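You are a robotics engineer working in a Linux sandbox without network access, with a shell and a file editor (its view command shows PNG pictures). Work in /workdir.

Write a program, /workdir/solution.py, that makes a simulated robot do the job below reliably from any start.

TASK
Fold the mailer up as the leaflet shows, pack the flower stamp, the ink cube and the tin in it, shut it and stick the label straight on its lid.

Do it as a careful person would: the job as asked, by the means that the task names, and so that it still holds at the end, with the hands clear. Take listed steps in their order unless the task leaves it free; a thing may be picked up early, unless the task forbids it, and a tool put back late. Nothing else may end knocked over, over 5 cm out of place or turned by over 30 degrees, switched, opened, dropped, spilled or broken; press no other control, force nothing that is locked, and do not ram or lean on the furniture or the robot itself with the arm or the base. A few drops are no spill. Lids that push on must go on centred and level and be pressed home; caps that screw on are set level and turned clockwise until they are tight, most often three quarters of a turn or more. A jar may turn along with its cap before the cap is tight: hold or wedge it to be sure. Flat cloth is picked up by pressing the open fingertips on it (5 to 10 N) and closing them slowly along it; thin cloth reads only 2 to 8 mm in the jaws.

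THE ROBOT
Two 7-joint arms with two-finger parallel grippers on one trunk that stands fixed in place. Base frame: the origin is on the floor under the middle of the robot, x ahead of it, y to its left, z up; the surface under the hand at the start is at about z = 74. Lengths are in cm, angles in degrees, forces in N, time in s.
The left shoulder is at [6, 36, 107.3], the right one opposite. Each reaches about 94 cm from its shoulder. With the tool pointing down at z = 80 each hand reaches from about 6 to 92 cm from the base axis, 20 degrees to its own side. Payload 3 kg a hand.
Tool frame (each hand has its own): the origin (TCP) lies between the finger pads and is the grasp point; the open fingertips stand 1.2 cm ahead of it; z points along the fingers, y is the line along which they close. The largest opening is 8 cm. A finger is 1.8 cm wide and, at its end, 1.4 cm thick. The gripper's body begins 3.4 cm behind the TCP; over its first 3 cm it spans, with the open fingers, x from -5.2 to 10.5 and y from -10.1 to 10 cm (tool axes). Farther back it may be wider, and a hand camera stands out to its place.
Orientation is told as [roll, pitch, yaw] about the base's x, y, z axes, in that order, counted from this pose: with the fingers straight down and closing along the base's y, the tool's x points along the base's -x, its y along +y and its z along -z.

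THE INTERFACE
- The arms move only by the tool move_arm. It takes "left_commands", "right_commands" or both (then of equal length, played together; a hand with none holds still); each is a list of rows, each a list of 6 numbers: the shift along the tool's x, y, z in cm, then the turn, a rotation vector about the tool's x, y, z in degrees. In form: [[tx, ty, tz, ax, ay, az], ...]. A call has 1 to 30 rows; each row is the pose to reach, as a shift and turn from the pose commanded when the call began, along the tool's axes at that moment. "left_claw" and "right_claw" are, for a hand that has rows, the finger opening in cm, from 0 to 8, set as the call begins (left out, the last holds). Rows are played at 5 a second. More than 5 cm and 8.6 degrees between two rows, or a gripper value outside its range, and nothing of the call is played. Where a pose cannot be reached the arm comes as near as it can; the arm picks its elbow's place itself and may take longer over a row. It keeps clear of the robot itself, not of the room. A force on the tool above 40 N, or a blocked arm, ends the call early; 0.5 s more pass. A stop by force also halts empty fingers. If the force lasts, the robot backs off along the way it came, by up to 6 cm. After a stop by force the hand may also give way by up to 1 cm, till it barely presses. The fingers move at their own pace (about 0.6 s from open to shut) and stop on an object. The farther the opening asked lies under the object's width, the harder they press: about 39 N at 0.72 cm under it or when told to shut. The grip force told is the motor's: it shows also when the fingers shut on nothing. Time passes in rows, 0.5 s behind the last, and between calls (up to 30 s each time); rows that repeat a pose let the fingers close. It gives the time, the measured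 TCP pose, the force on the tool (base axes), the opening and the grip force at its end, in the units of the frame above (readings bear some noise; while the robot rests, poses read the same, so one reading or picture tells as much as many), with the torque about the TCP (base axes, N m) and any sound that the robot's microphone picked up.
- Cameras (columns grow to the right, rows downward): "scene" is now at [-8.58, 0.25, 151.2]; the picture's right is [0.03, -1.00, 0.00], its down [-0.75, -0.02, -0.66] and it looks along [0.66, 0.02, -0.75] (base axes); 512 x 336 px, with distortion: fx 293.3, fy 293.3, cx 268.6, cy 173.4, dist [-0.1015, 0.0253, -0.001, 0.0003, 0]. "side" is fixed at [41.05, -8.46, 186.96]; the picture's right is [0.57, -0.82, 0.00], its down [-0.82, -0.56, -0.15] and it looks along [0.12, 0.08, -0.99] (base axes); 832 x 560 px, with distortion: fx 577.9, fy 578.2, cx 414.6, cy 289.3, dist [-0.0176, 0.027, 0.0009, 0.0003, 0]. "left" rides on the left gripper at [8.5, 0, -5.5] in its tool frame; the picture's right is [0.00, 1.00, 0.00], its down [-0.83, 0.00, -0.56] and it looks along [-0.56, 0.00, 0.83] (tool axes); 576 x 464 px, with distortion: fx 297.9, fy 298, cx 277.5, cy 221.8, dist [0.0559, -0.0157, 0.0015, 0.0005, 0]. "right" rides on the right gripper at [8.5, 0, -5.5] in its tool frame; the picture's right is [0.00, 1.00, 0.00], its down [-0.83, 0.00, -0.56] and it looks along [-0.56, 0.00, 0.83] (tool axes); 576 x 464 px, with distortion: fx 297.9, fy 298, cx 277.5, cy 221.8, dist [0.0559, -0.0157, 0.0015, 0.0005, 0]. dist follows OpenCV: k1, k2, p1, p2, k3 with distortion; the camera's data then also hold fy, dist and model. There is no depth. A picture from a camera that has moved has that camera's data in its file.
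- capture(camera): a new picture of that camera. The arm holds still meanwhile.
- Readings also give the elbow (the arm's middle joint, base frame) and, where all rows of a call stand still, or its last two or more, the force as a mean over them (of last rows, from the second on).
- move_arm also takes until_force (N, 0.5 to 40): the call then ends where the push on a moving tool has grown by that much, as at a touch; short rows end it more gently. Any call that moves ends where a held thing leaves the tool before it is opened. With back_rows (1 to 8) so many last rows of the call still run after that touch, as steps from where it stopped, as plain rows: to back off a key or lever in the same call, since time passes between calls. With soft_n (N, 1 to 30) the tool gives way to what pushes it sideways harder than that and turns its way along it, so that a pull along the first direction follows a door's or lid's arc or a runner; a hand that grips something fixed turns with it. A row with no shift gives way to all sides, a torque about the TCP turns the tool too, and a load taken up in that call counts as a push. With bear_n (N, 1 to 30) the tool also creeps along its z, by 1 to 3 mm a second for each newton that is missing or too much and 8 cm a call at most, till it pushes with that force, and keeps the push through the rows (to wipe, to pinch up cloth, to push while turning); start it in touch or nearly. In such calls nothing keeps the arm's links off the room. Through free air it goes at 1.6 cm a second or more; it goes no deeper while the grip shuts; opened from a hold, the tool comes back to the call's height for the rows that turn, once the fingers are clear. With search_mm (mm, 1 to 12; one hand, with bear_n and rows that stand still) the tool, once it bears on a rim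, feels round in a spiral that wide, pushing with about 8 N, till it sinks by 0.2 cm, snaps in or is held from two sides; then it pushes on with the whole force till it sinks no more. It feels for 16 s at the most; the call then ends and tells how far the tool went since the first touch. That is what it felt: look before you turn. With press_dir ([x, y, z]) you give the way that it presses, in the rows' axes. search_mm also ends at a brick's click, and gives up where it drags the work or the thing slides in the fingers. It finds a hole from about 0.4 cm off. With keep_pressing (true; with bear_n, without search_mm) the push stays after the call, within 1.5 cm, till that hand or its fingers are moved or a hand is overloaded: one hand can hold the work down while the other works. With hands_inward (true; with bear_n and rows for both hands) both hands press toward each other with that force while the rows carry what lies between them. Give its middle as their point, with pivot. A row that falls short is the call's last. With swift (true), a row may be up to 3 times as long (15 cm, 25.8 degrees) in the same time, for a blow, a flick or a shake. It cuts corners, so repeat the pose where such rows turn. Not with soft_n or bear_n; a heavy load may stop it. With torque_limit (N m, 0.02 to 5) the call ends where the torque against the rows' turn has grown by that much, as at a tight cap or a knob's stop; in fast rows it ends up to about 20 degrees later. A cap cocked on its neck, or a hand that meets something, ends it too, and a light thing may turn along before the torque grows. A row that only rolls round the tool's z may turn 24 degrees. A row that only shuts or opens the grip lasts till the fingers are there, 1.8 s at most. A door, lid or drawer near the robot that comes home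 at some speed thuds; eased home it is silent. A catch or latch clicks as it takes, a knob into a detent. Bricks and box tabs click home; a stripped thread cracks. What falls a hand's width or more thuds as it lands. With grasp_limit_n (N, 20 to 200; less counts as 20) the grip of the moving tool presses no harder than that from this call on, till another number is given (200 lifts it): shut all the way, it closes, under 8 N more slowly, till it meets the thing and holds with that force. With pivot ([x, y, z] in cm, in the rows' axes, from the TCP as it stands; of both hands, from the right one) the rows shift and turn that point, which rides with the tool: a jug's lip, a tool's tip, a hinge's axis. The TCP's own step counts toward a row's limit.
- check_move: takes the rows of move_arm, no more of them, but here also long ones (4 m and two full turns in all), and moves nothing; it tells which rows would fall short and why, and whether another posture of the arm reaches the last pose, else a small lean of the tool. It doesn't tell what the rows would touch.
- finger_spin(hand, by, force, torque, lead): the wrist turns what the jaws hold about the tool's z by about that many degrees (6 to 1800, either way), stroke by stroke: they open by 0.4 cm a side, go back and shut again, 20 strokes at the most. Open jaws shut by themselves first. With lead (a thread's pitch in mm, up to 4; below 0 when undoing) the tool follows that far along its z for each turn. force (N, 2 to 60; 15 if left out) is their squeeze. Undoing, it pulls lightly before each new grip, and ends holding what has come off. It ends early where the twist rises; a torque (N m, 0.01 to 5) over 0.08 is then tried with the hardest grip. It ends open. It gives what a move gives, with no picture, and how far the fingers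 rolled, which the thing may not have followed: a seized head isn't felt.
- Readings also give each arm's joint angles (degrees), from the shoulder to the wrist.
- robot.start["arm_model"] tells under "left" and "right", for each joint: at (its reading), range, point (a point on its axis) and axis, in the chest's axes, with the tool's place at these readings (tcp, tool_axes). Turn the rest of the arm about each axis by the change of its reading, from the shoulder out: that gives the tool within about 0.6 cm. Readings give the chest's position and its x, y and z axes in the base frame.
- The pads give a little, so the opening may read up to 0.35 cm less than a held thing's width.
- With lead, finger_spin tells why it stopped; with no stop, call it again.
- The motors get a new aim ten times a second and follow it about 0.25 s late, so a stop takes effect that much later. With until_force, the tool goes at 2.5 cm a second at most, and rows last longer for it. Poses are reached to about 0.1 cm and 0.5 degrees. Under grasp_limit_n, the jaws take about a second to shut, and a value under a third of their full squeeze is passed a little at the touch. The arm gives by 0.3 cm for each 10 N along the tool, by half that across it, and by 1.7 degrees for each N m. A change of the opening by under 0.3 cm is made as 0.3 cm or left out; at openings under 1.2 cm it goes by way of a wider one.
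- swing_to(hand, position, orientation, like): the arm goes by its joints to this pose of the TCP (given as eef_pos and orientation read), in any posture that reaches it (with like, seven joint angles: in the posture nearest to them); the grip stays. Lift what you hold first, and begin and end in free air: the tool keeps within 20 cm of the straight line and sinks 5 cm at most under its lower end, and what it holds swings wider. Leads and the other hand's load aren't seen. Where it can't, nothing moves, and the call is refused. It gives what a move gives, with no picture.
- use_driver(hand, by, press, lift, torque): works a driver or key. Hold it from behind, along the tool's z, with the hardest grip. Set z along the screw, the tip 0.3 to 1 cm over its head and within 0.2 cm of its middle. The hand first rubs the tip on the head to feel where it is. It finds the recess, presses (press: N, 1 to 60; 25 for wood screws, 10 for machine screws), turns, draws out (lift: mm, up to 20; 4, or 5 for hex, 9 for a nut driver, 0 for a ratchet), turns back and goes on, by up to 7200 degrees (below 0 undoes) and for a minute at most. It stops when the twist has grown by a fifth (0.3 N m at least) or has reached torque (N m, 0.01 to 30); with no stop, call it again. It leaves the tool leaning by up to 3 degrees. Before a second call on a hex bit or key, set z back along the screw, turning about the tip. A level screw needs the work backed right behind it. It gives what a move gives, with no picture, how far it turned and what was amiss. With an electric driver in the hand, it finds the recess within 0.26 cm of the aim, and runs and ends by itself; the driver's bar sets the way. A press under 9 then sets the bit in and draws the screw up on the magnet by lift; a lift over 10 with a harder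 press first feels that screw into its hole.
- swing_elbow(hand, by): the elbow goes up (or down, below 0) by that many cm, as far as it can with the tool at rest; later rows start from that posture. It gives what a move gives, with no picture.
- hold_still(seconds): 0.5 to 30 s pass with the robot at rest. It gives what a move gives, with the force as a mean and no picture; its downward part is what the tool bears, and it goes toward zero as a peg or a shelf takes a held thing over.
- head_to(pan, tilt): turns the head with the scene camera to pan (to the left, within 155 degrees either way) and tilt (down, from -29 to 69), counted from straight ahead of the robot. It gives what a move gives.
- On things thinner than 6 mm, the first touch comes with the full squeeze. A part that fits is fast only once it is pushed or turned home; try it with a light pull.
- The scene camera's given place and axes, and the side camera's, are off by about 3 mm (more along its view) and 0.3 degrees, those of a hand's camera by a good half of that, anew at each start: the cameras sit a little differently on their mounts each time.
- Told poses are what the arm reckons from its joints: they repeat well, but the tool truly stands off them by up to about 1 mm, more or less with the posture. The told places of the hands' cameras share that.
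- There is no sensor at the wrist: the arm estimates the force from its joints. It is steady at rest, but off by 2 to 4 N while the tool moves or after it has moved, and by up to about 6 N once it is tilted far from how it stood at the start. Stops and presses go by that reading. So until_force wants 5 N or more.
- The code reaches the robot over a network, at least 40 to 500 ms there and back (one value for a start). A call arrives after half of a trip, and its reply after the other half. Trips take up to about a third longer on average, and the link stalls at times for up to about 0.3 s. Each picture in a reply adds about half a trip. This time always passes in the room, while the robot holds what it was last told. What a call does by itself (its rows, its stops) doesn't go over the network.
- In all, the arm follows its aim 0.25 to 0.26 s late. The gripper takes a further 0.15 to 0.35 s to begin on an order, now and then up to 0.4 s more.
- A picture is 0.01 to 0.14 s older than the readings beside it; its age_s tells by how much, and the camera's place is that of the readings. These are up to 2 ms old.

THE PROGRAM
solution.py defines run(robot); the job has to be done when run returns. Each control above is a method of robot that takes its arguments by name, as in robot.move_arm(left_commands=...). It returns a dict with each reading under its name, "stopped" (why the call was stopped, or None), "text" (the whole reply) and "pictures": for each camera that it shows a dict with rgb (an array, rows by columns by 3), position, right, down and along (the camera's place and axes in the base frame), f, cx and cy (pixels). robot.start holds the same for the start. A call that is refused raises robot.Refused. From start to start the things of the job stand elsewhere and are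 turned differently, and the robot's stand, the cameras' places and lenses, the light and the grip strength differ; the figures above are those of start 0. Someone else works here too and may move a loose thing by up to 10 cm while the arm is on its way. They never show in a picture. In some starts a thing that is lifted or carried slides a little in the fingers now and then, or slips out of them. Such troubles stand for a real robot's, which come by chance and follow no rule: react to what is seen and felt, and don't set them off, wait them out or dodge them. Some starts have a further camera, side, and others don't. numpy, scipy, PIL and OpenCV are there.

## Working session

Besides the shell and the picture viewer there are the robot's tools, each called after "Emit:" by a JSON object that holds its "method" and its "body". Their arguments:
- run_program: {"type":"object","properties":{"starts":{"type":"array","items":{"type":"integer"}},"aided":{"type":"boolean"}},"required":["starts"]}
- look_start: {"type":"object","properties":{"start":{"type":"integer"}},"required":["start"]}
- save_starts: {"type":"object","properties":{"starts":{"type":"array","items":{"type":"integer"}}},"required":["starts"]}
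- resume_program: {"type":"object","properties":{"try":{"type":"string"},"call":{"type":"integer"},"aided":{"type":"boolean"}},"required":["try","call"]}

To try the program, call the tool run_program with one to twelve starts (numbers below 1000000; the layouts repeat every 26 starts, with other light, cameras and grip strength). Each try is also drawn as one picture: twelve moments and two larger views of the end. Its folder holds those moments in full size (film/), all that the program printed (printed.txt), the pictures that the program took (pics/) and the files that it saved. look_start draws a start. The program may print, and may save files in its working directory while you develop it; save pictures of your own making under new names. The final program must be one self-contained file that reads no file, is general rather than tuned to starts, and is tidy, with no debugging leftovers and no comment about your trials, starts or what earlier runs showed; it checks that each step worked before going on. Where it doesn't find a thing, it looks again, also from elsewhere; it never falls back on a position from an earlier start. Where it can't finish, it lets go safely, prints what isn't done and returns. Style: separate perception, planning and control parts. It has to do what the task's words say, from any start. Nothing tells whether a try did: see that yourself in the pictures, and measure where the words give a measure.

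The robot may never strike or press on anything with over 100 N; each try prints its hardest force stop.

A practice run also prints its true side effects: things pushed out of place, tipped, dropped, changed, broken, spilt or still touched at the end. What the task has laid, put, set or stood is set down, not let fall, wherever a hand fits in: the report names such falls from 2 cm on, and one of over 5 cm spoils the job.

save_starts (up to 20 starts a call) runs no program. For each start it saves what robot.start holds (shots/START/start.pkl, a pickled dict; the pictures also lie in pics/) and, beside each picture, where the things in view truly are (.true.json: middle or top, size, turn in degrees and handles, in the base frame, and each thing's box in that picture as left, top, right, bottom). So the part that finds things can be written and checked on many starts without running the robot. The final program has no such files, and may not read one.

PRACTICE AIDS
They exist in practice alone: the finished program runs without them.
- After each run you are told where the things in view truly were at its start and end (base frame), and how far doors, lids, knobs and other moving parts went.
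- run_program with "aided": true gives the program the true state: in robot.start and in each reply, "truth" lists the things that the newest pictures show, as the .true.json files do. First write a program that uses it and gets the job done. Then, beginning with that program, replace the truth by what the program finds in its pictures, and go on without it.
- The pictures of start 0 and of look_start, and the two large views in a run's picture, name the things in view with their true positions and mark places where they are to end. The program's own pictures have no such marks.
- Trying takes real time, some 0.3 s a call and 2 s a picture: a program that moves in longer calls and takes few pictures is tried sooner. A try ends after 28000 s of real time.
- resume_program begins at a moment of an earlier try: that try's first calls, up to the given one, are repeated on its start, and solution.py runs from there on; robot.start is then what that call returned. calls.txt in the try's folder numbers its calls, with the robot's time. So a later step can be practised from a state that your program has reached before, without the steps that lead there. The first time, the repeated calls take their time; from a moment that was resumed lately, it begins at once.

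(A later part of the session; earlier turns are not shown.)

```bash
cd /workdir; wc src/*.py; cat src/c_ctrl.py
```

```text
  133   602  4665 src/a_geo.py
   68   411  3223 src/b_blank.py
  263  1650 13453 src/bb_see.py
  146  1146  8406 src/bc_plan.py
  278  2116 13698 src/bd_poses.py
  180  1061  9743 src/c_ctrl.py
   70   657  6156 src/d_truth.py
  816  3996 39158 src/e_job.py
   17    84   783 src/z_run.py
 1971 11723 99285 total


# ---------------------------------------------------------------------------
# Control: the arms
# ---------------------------------------------------------------------------

class Arms:
    """Both arms, moved through poses given in the base frame."""

    def __init__(self, robot):
        self.robot = robot
        self.reading = robot.start
        self.calls = 0  #DEV
        self.clicks = 0
        self.adrift = set()     # hands whose aim was read under load, and is to be read anew in free air
        self.pressing = {}      # hand -> the force with which it holds the work down
        self.aim = {hand: self.pose(hand) for hand in OUTWARD}
        self.limbs = {hand: Limb(robot.start, hand) for hand in OUTWARD}

    def pose(self, hand):
        R = Rotation.from_euler('xyz', self.reading[f'{hand}_orientation'], degrees=True).as_matrix()
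        return Pose(self.reading[f'{hand}_eef_pos'], R @ TOOL_DOWN)

    def opening(self, hand):
        return self.reading[f'{hand}_gripper_width']

    def gripping(self, hand):
        return self.reading[f'{hand}_finger_force'] > 10

    def force(self, hand):
        return np.array(self.reading[f'{hand}_wrist_force'])

    def move(self, ways, claws=None, step=4.5, swing=8.0, loaded=False, **options):
        """Plays hand -> list of poses, the n-th poses of both hands reached together. Ends early, and returns why,
        at a touch that was asked for ('touch', or 'knock' if it was hard) or, `loaded`, where the load is 'lost'."""
        count = max(len(way) for way in ways.values())
        goals = [{hand: way[min(k, len(way) - 1)] for hand, way in ways.items()} for k in range(count)]
        rows, jolts = self._rows(goals, step, swing), 0
        for hand in ways:
            self.pressing.pop(hand, None)
        while rows:
            done, stop = self._play(rows[:30], claws or {}, options)
            if stop in ('jolt', 'knock'):       # an overload ends the other hand's push as well
                for hand, force in list(self.pressing.items()):
                    self.hold_down(hand, force)
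            if stop in ('touch', 'knock') or (stop == 'lost' and loaded):
                return stop
            jolts += stop is not None
            if stop == 'short' or jolts > 2:
                raise Trouble('a move was cut short')
            rows = self._rows(rows[done:], min(step, 2.5), swing) if stop else rows[done:]
        return None

    def _rows(self, goals, step, swing):
        rows, now = [], dict(self.aim)
        for goal in goals:
            n = max(rows_needed(now[hand], goal[hand], hand, step, swing) for hand in goal)
            rows += [{hand: between(now[hand], goal[hand], (i + 1) / n, hand) for hand in goal} for i in range(n)]
            now.update(goal)
        return rows

    def _play(self, rows, claws, options):
        """One call. Returns how many rows are done, and what stopped it, if anything."""
        call = dict(options)
        for hand in rows[0]:
            shifts = [self.aim[hand].inverse() @ row[hand] for row in rows]
            call[f'{hand}_commands'] = [[*map(float, s.p), *map(float, Rotation.from_matrix(s.R).as_rotvec(degrees=True))]
                                        for s in shifts]
            if hand in claws:
                call[f'{hand}_claw'] = float(claws[hand])
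        self.reading = self.robot.move_arm(**call)
        self.calls += 1  #DEV
        text, stopped = self.reading['text'], self.reading['stopped']
        extra = [l for l in text.split('\n') if not l.startswith(('t:', 'left_', 'right_', 'chest', 'head pan', 'left joints allow', 'right joints allow', 'stops so far', 'hardest press')) and 'as was asked' not in l]  #DEV
        extra += [l for l in text.split('\n') if l not in extra and any(w in l.lower() for w in ('click', 'sound', 'hear', 'thud'))]  #DEV
        if extra: print('   >>', self.reading['t'], f'c{self.calls}', [e.replace('the force on the tool passed its limit at', '').replace('(the readings are from after the stop)', '').replace('the commanded pose is now the measured one', '')[:170] for e in extra])  #DEV
        self.clicks += sum(line.count('click') for line in text.splitlines() if line.startswith('heard'))
        short = 'out of reach' in text
        for hand in rows[0]:
            far = np.linalg.norm(rows[-1][hand].p - self.aim[hand].p) > 2
            self.aim[hand] = rows[-1][hand]
            if stopped or short or 'bear_n' in options:
                self.aim[hand] = self.pose(hand)
                self.adrift.add(hand)
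            elif hand in self.adrift and far and np.linalg.norm(self.force(hand)) < 6:
                self.aim[hand] = self.pose(hand)
                self.adrift.remove(hand)
            e = self.aim[hand].inverse() @ self.pose(hand); a = np.degrees(Rotation.from_matrix(e.R).magnitude())  #DEV
            if (np.linalg.norm(e.p) > 0.3 or a > 1.5) and np.linalg.norm(self.force(hand)) < 6 and hand not in self.adrift: print(f'   off {hand[0]} c{self.calls}', self.pose(hand).p - self.aim[hand].p, f'{a:.1f}', np.int32(self.reading[hand + '_joint angles']))  #DEV
        if short or not stopped:
            return len(rows), 'short' if short else None
        row = re.search(r'stopped in row (\d+)', text)
        done = min(int(row.group(1)) if row else len(rows), len(rows)) - 1
        if 'left the tool' in text:
            return done, 'lost'
        if 'until_force' in options:
            return done, 'knock' if 'passed its limit' in text else 'touch'
        return done, 'jolt'

    def go(self, hand, *poses, claw=None, **options):
        return self.move({hand: list(poses)}, None if claw is None else {hand: claw}, **options)

    def shift(self, hand, v, **options):
        return self.go(hand, self.aim[hand].shifted(v), **options)

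    def grip(self, hand, opening, **options):
        self.go(hand, self.aim[hand], claw=opening, **options)

    def swing(self, hand, pose, like):
        """Goes to a pose in free air, in the posture nearest to these joint angles. Returns whether it could."""
        angles = Rotation.from_matrix(pose.R @ TOOL_DOWN).as_euler('xyz', degrees=True)
        try:
            self.reading = self.robot.swing_to(hand=hand, position=pose.p.tolist(), orientation=angles.tolist(),
                                               like=[float(angle) for angle in like])
        except self.robot.Refused:
            print('   refused', traceback.format_exc()[-300:])  #DEV
            return False
        self.calls += 1  #DEV
        type(self.robot).__name__ == 'Mock' or print('   swung', self.reading['t'], hand[0], self.reading['stopped'], np.int32(like), np.int32(self.reading[hand + '_joint angles']))  #DEV
        self.aim[hand] = self.pose(hand)
        return not self.reading['stopped']

    def picture(self, camera):
        reply = self.robot.capture(camera=camera)
        self.calls += 1; self.shot = reply  #DEV
        return reply['pictures'][camera]

    def turn_head(self, pan, tilt):
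        self.reading = self.robot.head_to(pan=pan, tilt=tilt)
        self.calls += 1  #DEV

    def wait(self, seconds):
        self.reading = self.robot.hold_still(seconds=seconds)
        self.calls += 1  #DEV

    def set_elbow(self, hand, spread):
        """In free air, gives an arm the posture to begin a step from. Left to itself, the elbow drifts. Spread far out,
        it keeps the wrist bent and away from the other arm."""
        if type(self.robot).__name__ == 'Mock': spread = self.robot.segment(hand, spread)  #DEV
        limb, now = self.limbs[hand], self.reading[f'{hand}_joint angles']
        joints = limb.posture(self.aim[hand], spread)
        (_, height, _), (_, height_now, spread_now) = limb.forward(joints), limb.forward(now)
        change = abs(joints - now)
        if change.max() < 10:
            return
        if min(spread, spread_now) > 12 and change[[2, 4]].max() < 90:
            self.reading = self.robot.swing_elbow(hand=hand, by=float(height - height_now))
            self.calls += 1; type(self.robot).__name__ == 'Mock' or print('   elbow', hand[0], f"{spread_now:.0f} {spread} {limb.forward(self.reading[hand + '_joint angles'])[2]:.0f}", self.pose(hand).p - self.aim[hand].p)  #DEV
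        else:
            self.swing(hand, self.aim[hand], joints)

    def touch_down(self, hand, depth=1.4):
        """From a centimetre over a surface, lowers the hand ever more slowly. Returns whether it touched."""
        over, drops = self.aim[hand], [0.3, 0.5, 0.65, *np.arange(0.75, depth, 0.04)]
        for _ in range(3):
            stop = self.go(hand, *[over.shifted(-drop * Z) for drop in drops], until_force=5)
            if stop != 'knock':
                return stop is not None
            self.go(hand, over)     # the hand has given way, so its height tells nothing
        raise Trouble(f'the {hand} hand could not touch down gently')

    def bear(self, hand, force, rows, **options):
        """Pushes straight down with that force for so many rows."""
        down = [float(v) for v in self.aim[hand].R.T @ -Z]
        self.go(hand, *[self.aim[hand]] * rows, bear_n=force, press_dir=down, **options)

    def hold_down(self, hand, force):
        self.aim[hand] = self.pose(hand)
        self.bear(hand, force, 4, keep_pressing=True)
        self.pressing[hand] = force

    def press_down(self, hand, force):
        """Lowers the fingertips onto what lies a centimetre under them and leaves them pressing."""
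        if not self.touch_down(hand, 1.8):
            raise Trouble(f'the {hand} hand felt nothing under it')
        self.hold_down(hand, force)

    def lift_off(self, hand):
        self.shift(hand, 3 * Z)
        self.aim[hand] = self.pose(hand)
```

```bash
cd /workdir; cat src/e_job.py | head -420
```

```text
# ---------------------------------------------------------------------------
# Control: the steps of the job
# ---------------------------------------------------------------------------

HOLD = 21.0                 # the force that holds the work down
SPREAD = 60.0               # degrees by which the elbows are swung outward for most steps
CREASE_TIME = 6.0           # a fold sets while it is held


class Job(Dev):
    """Poses given to go() are in the blank's frame, which `box` places on the table."""

    def __init__(self, robot):
        self.arms = Arms(robot)
        self.correction = Pose()                # of the scene camera's pose
        self.room = self.board = self.label = None
        self.box, self.angles = None, {}        # the mailer's pose and folds

    # --- Moving

    def go(self, hand, *poses, **options):
        return self.arms.go(hand, *[self.box @ pose for pose in poses], **options)

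    def go_both(self, ways, claws=None):
        self.arms.move({hand: [self.box @ pose for pose in way] for hand, way in ways.items()}, claws)

    def here(self, hand):
        return self.box.inverse() @ self.arms.aim[hand]

    def aside(self, hand, like=None):
        return waiting_pose(self.box, hand, like or self.here(hand))

    def from_aside(self, hand, *poses, spread=SPREAD, **options):
        """Goes through these poses by way of the hand's place aside, where it turns as the last of them is."""
        self.go(hand, self.aside(hand, poses[-1]), **options)
        self.arms.set_elbow(hand, spread)
        self.go(hand, *poses, **options)

    def let_go(self, hand):
        self.arms.lift_off(hand)
        self.go(hand, self.here(hand).shifted(10 * Z), self.aside(hand))

    def draw_back(self):
        """Lets go of any card in the jaws and takes both hands aside, the one that holds the work down last."""
        for hand in sorted(OUTWARD, key=lambda hand: hand in self.arms.pressing):
            if CARD / 2 < self.arms.opening(hand) < 1.2:
                self.arms.grip(hand, 3, grasp_limit_n=200)
            if self.here(hand).p[2] < 20:
                try:
                    self.let_go(hand)
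                except Trouble:         # the way up is barred
                    self.go(hand, self.aside(hand))

    def persist(self, failure, attempt, worked, tries=3):
        """Makes attempts till a check shows that one has worked."""
        for _ in range(tries):
            try:
                attempt()
            except Trouble:
                self.report()  #DEV
                self.draw_back()
            if worked():
                return
            print('   RETRY', failure)  #DEV
        raise Trouble(failure)

    # --- Looking

    def view(self, camera):
        picture = self.arms.picture(camera)
        self.keep(camera)  #DEV
        return View(picture, self.correction if camera == 'scene' else Pose())

    def seek(self, name, find):
        """Looks for a thing with the scene camera, turning the head if need be."""
        for head in (None, (15, 50), (-15, 50), (0, 54)):
            if head:
                self.arms.turn_head(*head)
            found = find(self.view('scene'))
            if found:
                return found
        raise Trouble(f'the {name} was not found')

    def refit(self, cameras, guesses=({},)):
        """Reads the mailer's pose anew, with the back wall's lean and the folds that are guessed at. Returns the mismatch."""
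        if self.mock(): return self.angles.update(guesses[0]) or 0  #DEV
        free = sorted({*guesses[0], *({'back'} & {*self.angles})})
        self.box, self.angles, mismatch = track_mailer([self.view(camera) for camera in cameras], self.box, self.angles, free, guesses)
        self.compare(free)  #DEV
        return mismatch

    def look(self, *guesses):
        """Looks at the mailer with the scene camera and, if that doesn't show it well, with all cameras."""
        before = self.box, self.angles
        if self.refit(['scene'], guesses or [{}]) > POOR_FIT:
            self.box, self.angles = before
            self.look_round(*guesses)

    def look_round(self, *guesses):
        self.draw_back()
        self.arms.move(side_views(self.box), {hand: 8 for hand in OUTWARD})
        self.refit(['scene', *OUTWARD], guesses or [{}])

    def seen_folded(self, name, least, expected, failed):
        self.look({name: expected}, {name: failed})
        return self.angles[name] > least

    def survey(self):
        """Finds everything on the table, and sets the scene camera right by what the hand cameras see."""
        arms, apart = self.arms, {hand: [tool((55, 40 * sign, 110), sign * Y)] for hand, sign in OUTWARD.items()}
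        arms.move(apart)
        if self.mock(): return self.pretend()  #DEV
        blank = self.seek('blank', find_flat_blank)
        arms.move(side_views(blank))
        self.box = fit_mailer([self.view(hand) for hand in OUTWARD], blank, {}).box
        self.compare()  #DEV
        self.correction = fit_camera(self.view('scene'), self.box)
        arms.move(apart)
        self.board, self.label = self.seek('board', find_board), self.seek('label', find_fed_label)
        self.room = Room(*find_table_span(self.view('scene')), self.board, self.label)

    def see_board(self):
        if self.mock(): return self.room.set_board(self.board)  #DEV
        self.board = find_board(self.view('scene')) or self.board
        self.room.set_board(self.board)

    # --- Making room

    def clear_board(self):
        """Slides the board aside a little where it lies on the blank or leaves too little room."""
        arms, shift = self.arms, self.room.make_room(self.box)
        if not shift.any():
            return
        on_board = board_hold(self.board)
        on_blank = self.box @ tool((4, 0, CARD + 1), self.box.R.T @ -Y, at=(0, 0, TIP))
        arms.move({'left': [on_board.shifted(14 * Z), on_board.shifted(2 * Z)],
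                   'right': [on_blank.shifted(14 * Z), on_blank]}, {'left': 6, 'right': 5})
        with suppress(Trouble):
            arms.press_down('right', 20)
            if not arms.go('left', on_board, step=0.5, until_force=9):
                arms.touch_down('left')
                arms.bear('left', 9, 4)
                arms.shift('left', shift, step=0.4, bear_n=9)
                self.board = self.board.shifted(shift)
        self.trace(f'board slid {shift}', 'left')  #DEV
        self.draw_back()
        self.look()
        self.see_board()

    # --- Holding the work

    def hold_flap(self, hand):
        """Holds the blank by the flat side flap on the hand's side."""
        if hand not in self.arms.pressing:
            hold = flap_hold(hand)
            self.from_aside(hand, hold.shifted(12 * Z), hold, claw=5.5)
            self.arms.press_down(hand, HOLD)

    def hold_wall(self, hand):
        """Holds the box by pressing on the top of a finished side wall."""
        if hand not in self.arms.pressing:
            hold = wall_hold(hand)
            self.from_aside(hand, hold.shifted(vec(SIDE[hand] * 3, -3, 7)), hold, claw=0)
            self.arms.press_down(hand, HOLD)
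            self.trace('wall held', hand)  #DEV

    def leave_wall(self, hand):
        if hand in self.arms.pressing:
            self.arms.lift_off(hand)
            self.go(hand, self.here(hand).shifted(vec(SIDE[hand] * 4, -3, 5)), self.aside(hand))

    def hold_against(self, worker):
        """The other hand holds the work while this one folds its side. The left side is folded first."""
        self.hold_flap('right') if worker == 'left' else self.hold_wall('left')

    def slide_box(self, hand, goal):
        """Draws the box to a new place by a finished side wall."""
        grip = wall_finger(hand, WIDTH - 0.235, 4.6, across=0)
        outside = grip.shifted(vec(SIDE[hand] * 10, -2, 9))
        self.from_aside(hand, outside, grip.shifted(6 * Z), grip, claw=4)
        self.go(hand, grip, grip, grip, claw=0)
        self.trace('wall taken', hand)  #DEV
        if self.arms.opening(hand) < CARD:
            raise Trouble('the side wall is not in the jaws')
        self.arms.go(hand, goal @ grip.shifted(0.1 * Z), goal @ grip, step=2, swing=4)
        self.box = goal
        self.go(hand, grip, grip, grip, claw=4)
        self.go(hand, grip.shifted(6 * Z), outside, self.aside(hand))
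        self.trace('slid', hand)  #DEV

    def move_box(self, hand, goal):
        def arrived():
            self.look()
            return self.box.near(goal, 2, 5)

        if not self.box.near(goal, 1.5, 4):
            self.persist('the box could not be moved', lambda: self.slide_box(hand, goal), arrived)

    # --- Lifting a flat panel

    def feel_edge(self, hand, on_edge, length, inward, force):
        """Slides a fingertip along the table against a flat panel's edge till it pushes with that force.
        Returns how far the aim then lies beyond the edge, and its height."""
        arms = self.arms
        touched = arms.touch_down(hand)         # there is no table beside an edge that overhangs it
        floor = self.here(hand).p[2] - TIP if touched else -0.1
        height, out = floor + 0.05, length + 0.5
        self.go(hand, on_edge(length + 0.8, floor + 0.3), on_edge(length + 0.6, floor + 0.1), *[on_edge(out, height)] * 2)
        idle, push = arms.force(hand), 0
        while push < force:
            told = (self.box.inverse() @ arms.pose(hand)).p[2] - TIP
            height += np.clip(floor + 0.03 - told, -0.04, 0.04) + (0.03 if (arms.force(hand) - idle)[2] > 4 else 0)
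            out -= 0.25 if push < 3.5 else 0.15
            if out < length - 1.5:
                raise Trouble("a panel's edge was not felt")
            self.go(hand, *[on_edge(out, height)] * 2, step=0.1)
            push = (idle - arms.force(hand)) @ self.box.R @ inward
            if self.mock(): push = (length - out) * 30  #DEV
            else: print(f'   squeeze {length - out:.2f} h{height - floor:.2f} z{(self.box.inverse() @ arms.pose(hand)).p[2] - TIP - floor:.2f} P{push:.0f} Z{(arms.force(hand) - idle)[2]:.0f}')  #DEV
        self.trace(f'edge beyond {length - out - 0.35:.2f} floor {height:.2f}', hand)  #DEV
        return length - out - 0.35, height

    def lift_edge(self, hand, up, behind, over):
        """Lifts a panel by the edge that the fingertip clings to, as a fingernail would, then folds it from behind."""
        self.go(hand, *up)
        self.trace('64', hand)  #DEV
        self.go(hand, *behind, step=1.5)
        self.trace('behind', hand)  #DEV
        self.go(hand, *over, step=1.5)

    # --- The front and back walls

    def lift_front(self, force):
        arms, (worker, hold, on_edge) = self.arms, front_lift(self.box)
        holder, start = OTHER[worker], on_edge(FRONT + 0.8, 1.0)
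        self.trace('to front')  #DEV
        self.go_both({worker: [self.aside(worker, start)], holder: [self.aside(holder, hold)]}, {worker: 0, holder: 0})
        arms.set_elbow(worker, SPREAD)
        arms.set_elbow(holder, SPREAD)
        self.go_both({worker: [start.shifted(vec(0, -2, 13)), start], holder: [hold.shifted(12 * Z), hold]})
        arms.press_down(holder, HOLD)
        self.lift_edge(worker, *edge_ways(on_edge, FRONT, *self.feel_edge(worker, on_edge, FRONT, Y, force), 104))
        arms.wait(3)
        self.trace('front over', worker)  #DEV
        self.go(worker, self.here(worker).shifted(-7 * Y), start.shifted(vec(0, -1, 14)), self.aside(worker, start), step=3)
        self.let_go(holder)

    def raise_front(self):
        forces = iter((8, 7, 10, 7, 9))
        self.persist('the front wall did not rise', lambda: self.lift_front(next(forces)),
                     lambda: self.seen_folded('front', 40, 55, 10), tries=5)

    def take_front(self, lean):
        """Closes the jaws round the front wall where it leans, which draws the blank under the hand.
        Returns the grip, with the blank lying on the table."""
        grip, ahead = front_grip(lean), -3.7 / np.tan(np.radians(max(self.angles['front'], 40))) * Y
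        over = grip.shifted(ahead)
        drawn = min((ahead, ahead / 2, 0 * ahead), key=lambda end: sum(self.room.crowding(self.box @ Pose(v)) for v in (end, end - ahead)))
        low, high = grip.shifted(drawn).backed(-0.7), grip.shifted(drawn + 0.7 * Z)
        self.from_aside('right', over.backed(9), over.backed(4), claw=6)
        self.go('right', over.backed(-0.7), low, step=2)
        self.go('right', *[low] * 4, grip.shifted(drawn), high, high, high, claw=0)
        self.box = self.box @ Pose(drawn)
        self.trace('pinched', 'right')  #DEV
        if self.arms.opening('right') < CARD / 2:
            raise Trouble('the front wall is not in the jaws')
        self.arms.touch_down('right', 1.8)
        return Pose((*grip.p[:2], self.here('right').p[2]), grip.R)

    def leave_front(self, grip):
        self.go('right', *[grip.shifted(-d * Y) for d in (0, 0.3, 0.7, 1.0, 1.0)], claw=7)
        clear = grip.shifted(-Y).backed(5)
        self.go('right', clear, clear.shifted(vec(3, 0, 5)), self.aside('right', grip))
        self.box = self.box @ Pose(0.7 * Y)

    def draw_blank(self, grip, goal):
        frames = [goal] if self.box.near(goal, 5, 8) else self.room.way(self.box, goal)
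        self.arms.go('right', *[frame @ grip.shifted(0.4 * Z) for frame in frames], goal @ grip, step=2.5, swing=6)
        self.box = goal
        self.trace('placed', 'right')  #DEV

    def place_blank(self):
        """Draws the blank to the first work place by its front wall."""
        goal = self.room.places()[0]

        def attempt():
            self.trace('to pinch')  #DEV
            grip = self.take_front(0)
            self.draw_blank(grip, goal)
            self.leave_front(grip)

        def arrived():
            self.look({'front': 55})
            return self.box.near(goal, 4, 10)

        self.persist('the blank could not be drawn into place', attempt, arrived)
        self.see_board()

    def crease_back(self):
        """Carries the base up and over the back wall, which the other hand holds down."""
        arms, grip, hold = self.arms, self.take_front(18), back_hold()
        self.draw_blank(grip, self.room.places()[0])
        self.from_aside('left', hold.shifted(14 * Z), hold, claw=0)
        arms.press_down('left', 12)
        self.trace('pressed')  #DEV
        way = [carried_base(grip, angle) for angle in steps(0, 114, 7)]
        self.go('right', *way, step=2.5)
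        arms.wait(CREASE_TIME)
        self.trace('over', 'right')  #DEV
        self.go('right', *way[-2:-6:-1], step=2.5)
        arms.lift_off('left')
        self.go('left', hold.shifted(vec(-2, 2, 3)), hold.shifted(vec(-18, 3, 14)), self.aside('left', hold))
        self.trace('unpressed')  #DEV
        self.go('right', *way[-6::-1], grip.shifted(0.5 * Z), step=2.5)
        self.trace('down')  #DEV
        self.leave_front(grip.shifted(0.5 * Z))

    def raise_back(self):
        def risen():
            self.look({'front': 42, 'back': 50}, {'front': 52, 'back': 5})
            return self.angles['back'] > 35

        self.persist('the back wall did not rise', self.crease_back, risen)

    def overfold_front(self):
        """Folds the front wall so far that it springs back to upright."""
        self.hold_flap('left')
        start, away = front_push(25, 0).shifted(-0.7 * Y), front_push(100, 8).shifted(-2 * Y)
        self.trace('to deep front')  #DEV
        self.from_aside('right', start.shifted(9 * Z), start, claw=0)
        self.go('right', *[front_push(a, 0) for a in steps(25, 75, 9)], step=1.5)
        self.go('right', *[front_push(75, opening) for opening in (2, 5, 8, 8)], claw=8)
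        self.go('right', *[front_push(a, 8) for a in steps(75, 146, 9)], step=1.5)
        self.arms.wait(CREASE_TIME)
        self.trace('deep front', 'right')  #DEV
        self.go('right', *[front_push(a, 8) for a in steps(146, 100, 12)], away, away.shifted(9 * Z), step=2.5)
        self.go('right', self.aside('right', behind_tuck(34)), claw=0)

    def overfold_back(self):
        self.hold_flap('left')
        start, free = behind_tuck(34).shifted(Y), behind_tuck(55)
        self.trace('to deep back')  #DEV
        self.from_aside('right', self.aside('right', start).shifted(4 * Z), start.shifted(vec(8, -2, 15)), start.shifted(12 * Z), start, claw=0)
        self.go('right', *[behind_tuck(a) for a in steps(34, 85, 6)], step=3)
        self.go('right', back_push(84), step=2)
        self.trace('B88', 'right')  #DEV
        self.go('right', *[back_push(a) for a in steps(88, 148, 7.5)], step=1.2)
        self.arms.wait(CREASE_TIME)
        self.trace('deep back', 'right')  #DEV
        self.go('right', *[back_push(a) for a in steps(148, 88, 10)], back_push(88).shifted(1.5 * Y), step=1.5)
        self.go('right', behind_tuck(80).shifted(1.5 * Y), free, free.shifted(vec(2, 0, 11)), free.shifted(vec(20, -5, 12)),
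                self.aside('right', start))
        self.let_go('left')
        self.trace('away')  #DEV

    def stand_walls(self):
        self.persist('the front wall does not stand', self.overfold_front, lambda: self.seen_folded('front', 60, 85, 45))
        self.angles['front'] = 85
        self.persist('the back wall does not stand', self.overfold_back, lambda: self.seen_folded('back', 72, 85, 52))

    # --- The ears

    def crease_ear(self, hand, wall):
        self.trace(f'at {wall} ear', hand)  #DEV
        self.go(hand, *[ear_push(hand, wall, a) for a in (*steps(-16, 60, 7), *steps(60, 153, 11))], step=1.5)
        self.arms.wait(CREASE_TIME)
        self.trace(f'deep {wall} ear', hand)  #DEV
        self.go(hand, *[ear_push(hand, wall, a) for a in steps(153, 66, 14)], step=1.5)
        self.trace(f'{wall} ear back', hand)  #DEV

    def crease_ears(self, hand):
        s, back, front = SIDE[hand], ear_push(hand, 'back', -16), ear_push(hand, 'front', -16)
        self.hold_against(hand)
        self.from_aside(hand, back.shifted(vec(s * 4, -1, 11)), back.shifted(vec(s * 3, 0, 4)), claw=EAR_OPENING)
        self.go(hand, back, step=2)
        self.crease_ear(hand, 'back')
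        self.go(hand, *[self.here(hand).shifted(vec(s * x, y, z)) for x, y, z in ((2, -1, 5), (2, -6, 8), (16, -6, 14))])
        self.from_aside(hand, front.shifted(vec(s * 8, 0, 11)), front.shifted(8 * Z), front, spread=0)
        self.crease_ear(hand, 'front')
        self.go(hand, self.here(hand).shifted(vec(0, -1, 7)), self.here(hand).shifted(vec(s * 14, -3, 13)), self.aside(hand))
        if hand == 'left':
            self.right_walls(hand)
        self.trace('ears done')  #DEV

    def right_walls(self, hand):
        """Pushes the back and front walls upright again, as long as no side wall holds them."""
        out, start = SIDE[hand] * X, behind_wing(hand, 62)
        self.from_aside(hand, start.shifted(5 * out + vec(0, -3, 2)), start.shifted(4 * out), start, claw=8)
        self.go(hand, *[behind_wing(hand, a) for a in (80, 93, 93, 93)], step=1.2)
        self.go(hand, behind_wing(hand, 80), behind_wing(hand, 80).shifted(5 * out), step=2)
        self.go(hand, before_front(hand, 3.5, 9), before_front(hand, 3.5), claw=EAR_OPENING)
        self.go(hand, *[before_front(hand, -0.1)] * 3, before_front(hand, 1.5), step=1.2)
        self.go(hand, before_front(hand, 1.5, 10), before_front(hand, 1.5, 14).shifted(14 * out), self.aside(hand))

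    def fold_ears(self, hand):
        ears = f'{hand} front ear', f'{hand} back ear'

        def folded():
            self.look(dict.fromkeys(ears, 90), dict.fromkeys(ears, 20))
            return min(self.angles[ear] for ear in ears) > 50

        self.persist(f'the {hand} ears are not folded in', lambda: self.crease_ears(hand), folded)

    # --- The side walls

    def lift_flap(self, hand, force):
        """Lifts a side flap's inner wall off the table and creases it. The feel of its edge tells the box's place best."""
        s = SIDE[hand]

        def on_edge(out, height):
            return wall_finger(hand, FLAP_EDGE - FLAP + out, height)

        start = on_edge(FLAP + 0.8, 1.0)
        self.from_aside(hand, start.shifted(12 * Z), start, claw=0)
        ways = edge_ways(on_edge, FLAP, *self.feel_edge(hand, on_edge, FLAP, -s * X, force), 128)
        error = (self.box.inverse() @ self.arms.pose(hand)).p[0] - on_edge(FLAP - 0.23, 0).p[0]
        self.lift_edge(hand, *ways)
        self.arms.wait(1.5)
```

```bash
cd /workdir; cat src/e_job.py | tail -n +421
```

```text
        self.trace(f'over, felt {error:.2f}', hand)  #DEV
        over = self.here(hand)
        self.go(hand, over.shifted(vec(s * 3, 0, 0.5)), over.shifted(vec(s * 5, 0, 4.5)), step=2.5)
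        self.box = self.box @ Pose(np.clip(error, -0.5, 0.5) * X)
        self.trace('inner up', hand)  #DEV

    def draw_side_up(self, hand):
        """Pinches the inner wall and draws the outer wall up by it."""
        grip, top = inner_grip(hand, 4), inner_grip(hand, 88)
        over = grip.shifted(SIDE[hand] * 1.2 * X)
        self.go(hand, over.backed(4.5), over.backed(4.5), claw=7)
        self.go(hand, over, grip, step=2)
        self.go(hand, *[grip] * 4, claw=0, grasp_limit_n=20)
        self.trace('pinched', hand)  #DEV
        if self.arms.opening(hand) < CARD / 2:
            raise Trouble('the inner wall is not in the jaws')
        self.go(hand, *[inner_grip(hand, a) for a in (*steps(4, 30, 4), *steps(30, 88, 6))])
        self.arms.wait(2)
        self.trace('88', hand)  #DEV
        if self.arms.opening(hand) < CARD / 2:
            raise Trouble('the inner wall slipped out of the jaws')
        self.go(hand, top, top, top, claw=4.8, grasp_limit_n=200)
        self.go(hand, wall_finger(hand, 6.5, 14, 4.8), wall_finger(hand, 13.5, 13.5, 4.8, 20), step=2.5)
        self.trace('free', hand)  #DEV

    def raise_side(self, hand):
        outer, inner, forces = f'{hand} outer', f'{hand} inner', iter((7, 5.5, 9, 7, 11))

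        def attempt():
            self.hold_against(hand)
            if self.angles.get(inner, 0) < 45:
                self.lift_flap(hand, next(forces))
            self.draw_side_up(hand)
            self.angles.update({outer: 50, inner: 52})

        def risen():
            if self.angles.get(outer, 0) < 30:
                self.look({outer: 0, inner: 5}, {outer: 0, inner: 66}, {outer: 45, inner: 55})
            return self.angles[outer] >= 30

        self.persist(f'the {hand} side did not rise', attempt, risen, tries=5)

    def roll_side(self, hand):
        """One finger holds the outer wall up, the other folds the inner wall down; then they squeeze both."""
        self.hold_against(hand)
        self.arms.set_elbow(hand, SPREAD)
        self.go(hand, behind_side(hand, 20, 9, 5.0, 40), behind_side(hand, 17, 3.9, 5.0, 40), claw=5.0, step=3, grasp_limit_n=200)
        self.go(hand, side_push(hand, 45), step=1)
        self.go(hand, *[side_push(hand, a) for a in steps(45, 90, 8)])
        self.trace('raised 90', hand)  #DEV
        self.go(hand, behind_side(hand, WIDTH, 5.0, 5.0), swing=4)
        self.trace('upright', hand)  #DEV
        self.go(hand, behind_side(hand, WIDTH, 3.8, 5.0), step=0.4)
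        self.trace('down', hand)  #DEV
        for opening, height in ((4.0, 3.2), (3.2, 2.8), (2.4, 2.55), (1.6, 2.4), (0.9, 2.4)):
            self.go(hand, behind_side(hand, WIDTH, height, opening), claw=opening)
        self.trace('rolled', hand)  #DEV
        self.go(hand, behind_side(hand, WIDTH, 1.85, 0.9), step=0.1)

    def rock_side(self, hand, clicks):
        """With the double wall between the fingers, rocks the hand till so many clicks have been heard."""
        arms = self.arms
        arms.bear(hand, 20, 6)
        self.trace('pressed', hand)  #DEV
        for rock in (6, 8, 10):
            arms.bear(hand, 12, 6)
            for degrees, swing in ((rock, 0.4), (-rock, 1.5)):
                pose = self.here(hand)
                self.go(hand, pose.turned(pose @ vec(0, 0, -PALM), Y, -SIDE[hand] * degrees), swing=swing, bear_n=12)
                self.trace(f'rocked {degrees}', hand)  #DEV
            arms.bear(hand, 12, 8, claw=0, grasp_limit_n=20)
            self.trace('squeezed', hand)  #DEV
            if self.mock(): arms.clicks += 2  #DEV
            if arms.clicks >= clicks:
                break
            arms.bear(hand, 12, 5, claw=0.9)
        self.go(hand, *[self.here(hand)] * 3, claw=3, grasp_limit_n=200)
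        arms.lift_off(hand)
        self.go(hand, self.here(hand).shifted(6 * Z), self.here(hand).shifted(vec(SIDE[hand] * 8, -3, 10)), self.aside(hand))
        self.trace('released', hand)  #DEV

    def lock_side(self, hand):
        """Rolls a raised side over its ears till both of its tabs have clicked into the base."""
        outer, top, inner, clicks = f'{hand} outer', f'{hand} top', f'{hand} inner', self.arms.clicks + 2

        def attempt():
            self.roll_side(hand)
            self.rock_side(hand, clicks)

        def locked():
            if self.arms.clicks >= clicks:
                self.angles.update({outer: 90, top: 90, inner: 90, 'front': 88})
                return True
            self.look({outer: 60, top: 30, inner: 70}, {outer: 90, top: 90, inner: 90})
            return False

        self.persist(f'the {hand} side did not lock', attempt, locked, tries=4)

    def fold_side(self, hand):
        self.fold_ears(hand)
        self.raise_side(hand)
        self.lock_side(hand)
        self.let_go('right') if hand == 'left' else self.leave_wall('left')
        self.look()

    # --- Packing

    def see_item(self, name, near, reach):
        """The pose of a thing's top, as the left hand's camera sees it on the board or on the table."""
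        if self.mock(): return self.true_item(name)  #DEV
        view = self.view('left')
        item = find_item(view, name, top_at(near, name, self.board), reach)
        item = item and find_item(view, name, top_at(item.p, name, self.board), 6)
        self.compare_item(name, item)  #DEV
        return item

    def locate(self, name, middle):
        """Looks for a thing outside the box, from over that point and then from other places round it."""
        for shift in ((0, 0), (0, -12), (-10, 6), (8, -6), (0, 12)):
            near = vec(*middle[:2] + shift, BOARD_TOP)
            self.arms.go('left', searching_pose(near, self.box))
            self.arms.set_elbow('left', SPREAD - 5)
            item = self.see_item(name, near, 24)
            if item and not over_base(self.box.inverse() @ item.p):
                return item
        return None

    def has(self, name):
        return abs(self.arms.opening('left') - ITEMS[name].width) < 0.6

    def take(self, name, item):
        """Takes a thing by its top, after a last look from close by. Returns whether the jaws have it."""
        arms, clear = self.arms, 10
        for _ in range(4):
            grip = item_grip(name, item)
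            arms.go('left', grip.shifted(clear * Z), grip.shifted(5 * Z), grip.shifted(3 * Z), claw=min(ITEMS[name].width + 2.6, 8))
            self.trace('hover', 'left')  #DEV
            expected, item = item, self.see_item(name, item.p, 13)
            if item is None or self.room.crowds_hand(self.box, item):
                break
            if np.linalg.norm(item.p - expected.p) < 0.8:
                grip = grip.shifted(item.p - expected.p)
                if not arms.go('left', grip.shifted(2.2 * Z), grip, step=0.5, until_force=9):
                    arms.go('left', *[grip] * 3, claw=0)
                    self.trace('gripped', 'left')  #DEV
                    if self.has(name):
                        return True
                    arms.go('left', *[grip] * 3, claw=8)
                break
            clear = 6
            arms.shift('left', 3 * Z)
        arms.shift('left', 8 * Z)
        return False

    def set_in(self, name):
        """Sets the thing in the jaws into the box. Returns the place where it slipped out of them, if it did."""
        low, raised = in_box(name), self.here('left').shifted(3 * Z)
        over = low.shifted(vec(0, -0.8, 6.5))
        past_wing = raised.shifted(min(-25.5 - raised.p[0], 0) * X) if raised.p[1] > -3 else raised

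        def carry(*poses, step):
            if self.has(name):
                self.go('left', *poses, step=step, loaded=True)

        carry(raised, past_wing, beside_box(4.5), step=3)
        self.trace('beside', 'left')  #DEV
        self.refit(['scene'])
        carry(beside_box(8.5).shifted(5 * X), Pose((over.p[0], min(over.p[1], -3.5), over.p[2]), over.R), over, step=2.5)
        carry(low.shifted(2 * Z), step=2.5)
        slipped = None if self.has(name) else self.arms.aim['left'].p
        if slipped is None:
            self.go('left', low, step=0.5, until_force=8)
            self.go('left', *[self.here('left')] * 4, claw=self.arms.opening('left') + 1.0)
        self.trace('opened' if slipped is None else 'SLIPPED', 'left')  #DEV
        self.go('left', self.here('left').shifted(3 * Z), step=1)
        now = self.here('left')
        if now.p[0] > -20 and now.p[1] > -5:
            self.go('left', Pose((*now.p[:2], 9.5), now.R), Pose((now.p[0], -3.5, 11), over.R), step=3)
            self.go('left', beside_box(12))
        return slipped

    def pack_item(self, name):
        slipped = None
        for _ in range(6):
            self.trace('to ' + name)  #DEV
            item = self.locate(name, self.board.p if slipped is None else slipped)
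            if item is None:
                if slipped is not None and over_base(self.box.inverse() @ slipped):
                    return          # it slipped over the box and lies nowhere outside it
                raise Trouble(f'the {name} was not found')
            if self.room.crowds_hand(self.box, item):
                self.go('left', self.aside('left').shifted(10 * Z))
                self.move_box('right', self.room.packing_place(self.box, item.p[None, :2]))
            if self.take(name, item):
                slipped = self.set_in(name)
                if slipped is None:
                    return
        raise Trouble(f'the {name} could not be packed')

    # --- The lid

    def sweep_wing(self, hand):
        """Sweeps a wing of the upright lid inward from the side, far enough to spring back square."""
        s, start, end = SIDE[hand], wing_push(hand, -25), wing_push(hand, 85)
        self.hold_wall(OTHER[hand])
        self.trace('to wing', hand)  #DEV
        self.from_aside(hand, start.shifted(vec(s * 5, -2, 8)), start.shifted(s * 4 * X), start, spread=0, claw=0)
        self.go(hand, *[wing_push(hand, a) for a in steps(-25, 155, 6)], step=1.5)
        self.arms.wait(CREASE_TIME)
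        self.trace('wing 155', hand)  #DEV
        self.go(hand, *[wing_push(hand, a) for a in steps(155, 85, 14)], end.shifted(s * 3 * X), step=1.5)
        self.go(hand, end.shifted(vec(s * 6, -2, 7)), self.aside(hand, start))
        self.leave_wall(OTHER[hand])
        self.trace('wing done', hand)  #DEV

    def fold_wing(self, hand):
        wing = f'{hand} wing'

        def folded():
            self.look_round({wing: 85, 'lid': 0}, {wing: 25, 'lid': 0})
            return self.angles[wing] > 70

        self.persist(f"the lid's {wing} is not folded in", lambda: self.sweep_wing(hand), folded)

    def tuck_in(self):
        tilt, onto_edge, crease, lower = tuck_ways('left')
        start = tilt[0]
        self.trace('to lid', 'left')  #DEV
        self.from_aside('left', start.shifted(vec(-14, -3, 5)), start.shifted(5 * Z), start, claw=0)
        self.go('left', *tilt[1:])
        self.trace('lid 27', 'left')  #DEV
        self.go('left', *onto_edge, step=0.3, swing=2)
        self.trace('on edge', 'left')  #DEV
        self.go('left', *crease, step=0.5, swing=3)
        self.trace('creased', 'left')  #DEV
        self.go('left', *lower[:5], step=0.6, swing=5)
        self.trace('lid 46', 'left')  #DEV
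        for pose in lower[5:]:          # the flap follows the finger a little late
            self.go('left', pose, step=0.5)
            self.trace('lower', 'left')  #DEV

    def press_lid(self):
        """Moves the hand that held the side wall onto the lid and presses it home, while the other lets go of the tuck flap."""
        arms, held, tucking = self.arms, self.here('right'), self.here('left')
        self.go('right', held.shifted(vec(0.3, 0, 1.1)), held.shifted(vec(2.5, 0, 1.7)), step=1)
        self.go('right', held.shifted(vec(2.5, 2, 5.7)), on_lid('right', 66).shifted(2.5 * Z), on_lid('right', 66), on_lid('right', 74), step=2)
        self.trace('on lid', 'right')  #DEV
        self.go('left', tucking.shifted(-1.5 * Y), tucking.shifted(vec(-2, -3, 0.5)), step=0.7)
        self.go('right', *[on_lid('right', angle) for angle in steps(74, 86, 2)])
        self.trace('lid 86', 'right')  #DEV
        arms.bear('right', 12, 10)
        arms.hold_down('right', 12)
        self.go('left', tool(self.here('left').p + vec(-3, 0, 5), -X), self.aside('left', tucking))
        self.trace('lid pressed', 'right')  #DEV
        self.let_go('right')
        self.trace('shut', 'right')  #DEV

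    def shut_lid(self):
        def attempt():
            self.hold_wall('right')
            self.tuck_in()
            self.press_lid()

        def shut():
            self.angles['back'] = 90
            self.look_round({'lid': 90, 'tuck': 90}, {'lid': 68, 'tuck': 105}, {'lid': 45, 'tuck': 55})
            return self.angles['lid'] > 80

        self.persist('the lid does not stay shut', attempt, shut, tries=1)

    # --- The label

    def see_label(self):
        """Looks at the label on its feeder from close by."""
        for height, slant in ((14, 15), (22, 25), (18, 5)):
            self.arms.go('right', looking(self.label.p, vec(-0.5, -1, 0), height, slant))
            self.arms.set_elbow('right', 0)
            if self.mock(): return self.true_item('label')  #DEV
            label = find_label(self.view('right'), self.label)
            self.compare_item('label', label)  #DEV
            if label:
                return label
        raise Trouble('the label was not found')

    def peel_label(self, hand, label, joints):
        """Pinches the label's free end from the front and peels it off the feeder."""
        arms, out = self.arms, -label.R[:, 1]
        under, grip = label_pinch(label, -2.6, 0.2), label_pinch(label, -2.6, 0.95)
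        arms.grip(hand, 2.6)
        if not arms.swing(hand, under.shifted(2 * out + 14 * Z), joints):
            raise Trouble('the label is out of reach')
        self.items = ['label']; self.trace('swung', hand)  #DEV
        arms.go(hand, under.shifted(3 * out + 2 * Z), under.shifted(2.5 * out), step=2.5)
        arms.go(hand, under, grip, step=0.8)
        self.trace('at label', hand)  #DEV
        arms.go(hand, *[grip] * 4, claw=0)
        self.trace('pinched', hand)  #DEV
        arms.go(hand, *[label_peel(label, length) for length in steps(0, 5.8, 0.38)])
        arms.shift(hand, 8 * Z, step=2)
        self.trace('peeled', hand); self.snap(hand, 'peeled')  #DEV

    def fetch_label(self):
        """Brings the label over the lid. Returns the hand that has it."""
        for _ in range(3):
            self.go_both({hand: [self.aside(hand)] for hand in OUTWARD})
            label = self.see_label()
            hand, pinching, laying = label_hand(label)
            if hand == 'left':
                self.arms.go('right', tool((50, -62, 108), -X))
            self.peel_label(hand, label, pinching)
            if not self.arms.swing(hand, self.box @ label_laid(6).shifted(8 * Z), laying):
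                raise Trouble('the lid is out of reach')
            if self.mock(): return hand  #DEV
            left_behind = find_fed_label(self.view('scene'))
            if not (left_behind and left_behind.near(label, 2, 15)):
                return hand
            print('   RETRY label')  #DEV
        raise Trouble('the label did not come off its feeder')

    def lay_label(self, hand):
        """Lays the label on the lid from its far end on. The other hand pins it while the first lets go, then presses it on."""
        arms, other = self.arms, OTHER[hand]
        s, low, pin = SIDE[other], THICK * np.sin(np.radians(LABEL_LEAN)) + 0.25, label_pin(other)
        self.go(hand, label_laid(6).shifted(Z), step=2)
        self.trace('over lid', hand)  #DEV
        self.go(hand, *[label_laid(height) for height in steps(6, low, 0.28)])
        self.trace('laid', hand)  #DEV
        self.from_aside(other, pin.shifted(vec(s * 12, 3, 6)), pin, claw=0)
        arms.press_down(other, 8)
        self.trace('pinned', other)  #DEV
        free = label_laid(low).shifted(0.45 * Z)
        self.go(hand, free, free, free, claw=1.2)
        self.go(hand, free.shifted(-3.5 * Y), step=0.4)
        self.trace('drawn', hand)  #DEV
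        self.go(hand, free.shifted(vec(0, -5, 3.5)), free.shifted(vec(-s * 22, 1, 13.5)))
        arms.lift_off(other)
        for y in (2.7, 0, -2.7):
            dab = tool((LABEL_X, y, LID_TOP + 1), -Y, at=(0, 0, TIP))
            self.go(other, dab.shifted(1.5 * Z), dab, claw=2)
            arms.touch_down(other, 1.8)
            arms.bear(other, 10, 4)
            self.trace('dabbed', other)  #DEV
            arms.lift_off(other)

    def check_label(self, hand):
        place = self.box @ Pose((LABEL_X, 0, LID_TOP))
        for height in (12, 20):
            self.go(hand, looking(vec(LABEL_X, 0, LID_TOP), -Y, height, 22), claw=8)
            if self.mock(): return  #DEV
            label = find_label(self.view(hand), place)
            self.compare_item('label', label); self.trace('stuck', hand); print('   label at', label and ((place.inverse() @ label).p, (place.inverse() @ label).yaw))  #DEV
            if label and label.near(place, 2, 8):
                return
        raise Trouble('the label is not seen straight on the lid')

    # --- The whole job

    def fold_mailer(self):
        self.survey()
        self.clear_board()
        self.raise_front()
        self.place_blank()
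        self.raise_back()
        self.stand_walls()
        self.fold_side('left')
        self.move_box('left', self.room.places()[1])
        self.fold_side('right')

    def pack(self):
        self.move_box('right', self.room.packing_place(self.box, self.room.items))
        self.items = list(ITEMS)  #DEV
        for name in ITEMS:
            self.pack_item(name)
        self.items = 0  #DEV
        self.go('left', self.aside('left'))
        self.look()

    def shut(self):
        self.move_box('right', self.room.places()[1])
        self.fold_wing('right')
        self.fold_wing('left')
        self.shut_lid()

    def stick_label(self):
        hand = self.fetch_label()
        self.lay_label(hand)
        self.check_label(OTHER[hand])

    def give_up(self):
        """Sets down what the left hand may carry, and takes both hands off the work."""
        arms = self.arms
        if any(self.has(name) for name in ITEMS) and arms.gripping('left'):
            arms.shift('left', (TABLE + 1.9 - arms.aim['left'].p[2]) * Z, step=0.5, until_force=8)
            arms.grip('left', arms.opening('left') + 1.5)
        if self.box is not None:
            self.draw_back()
```

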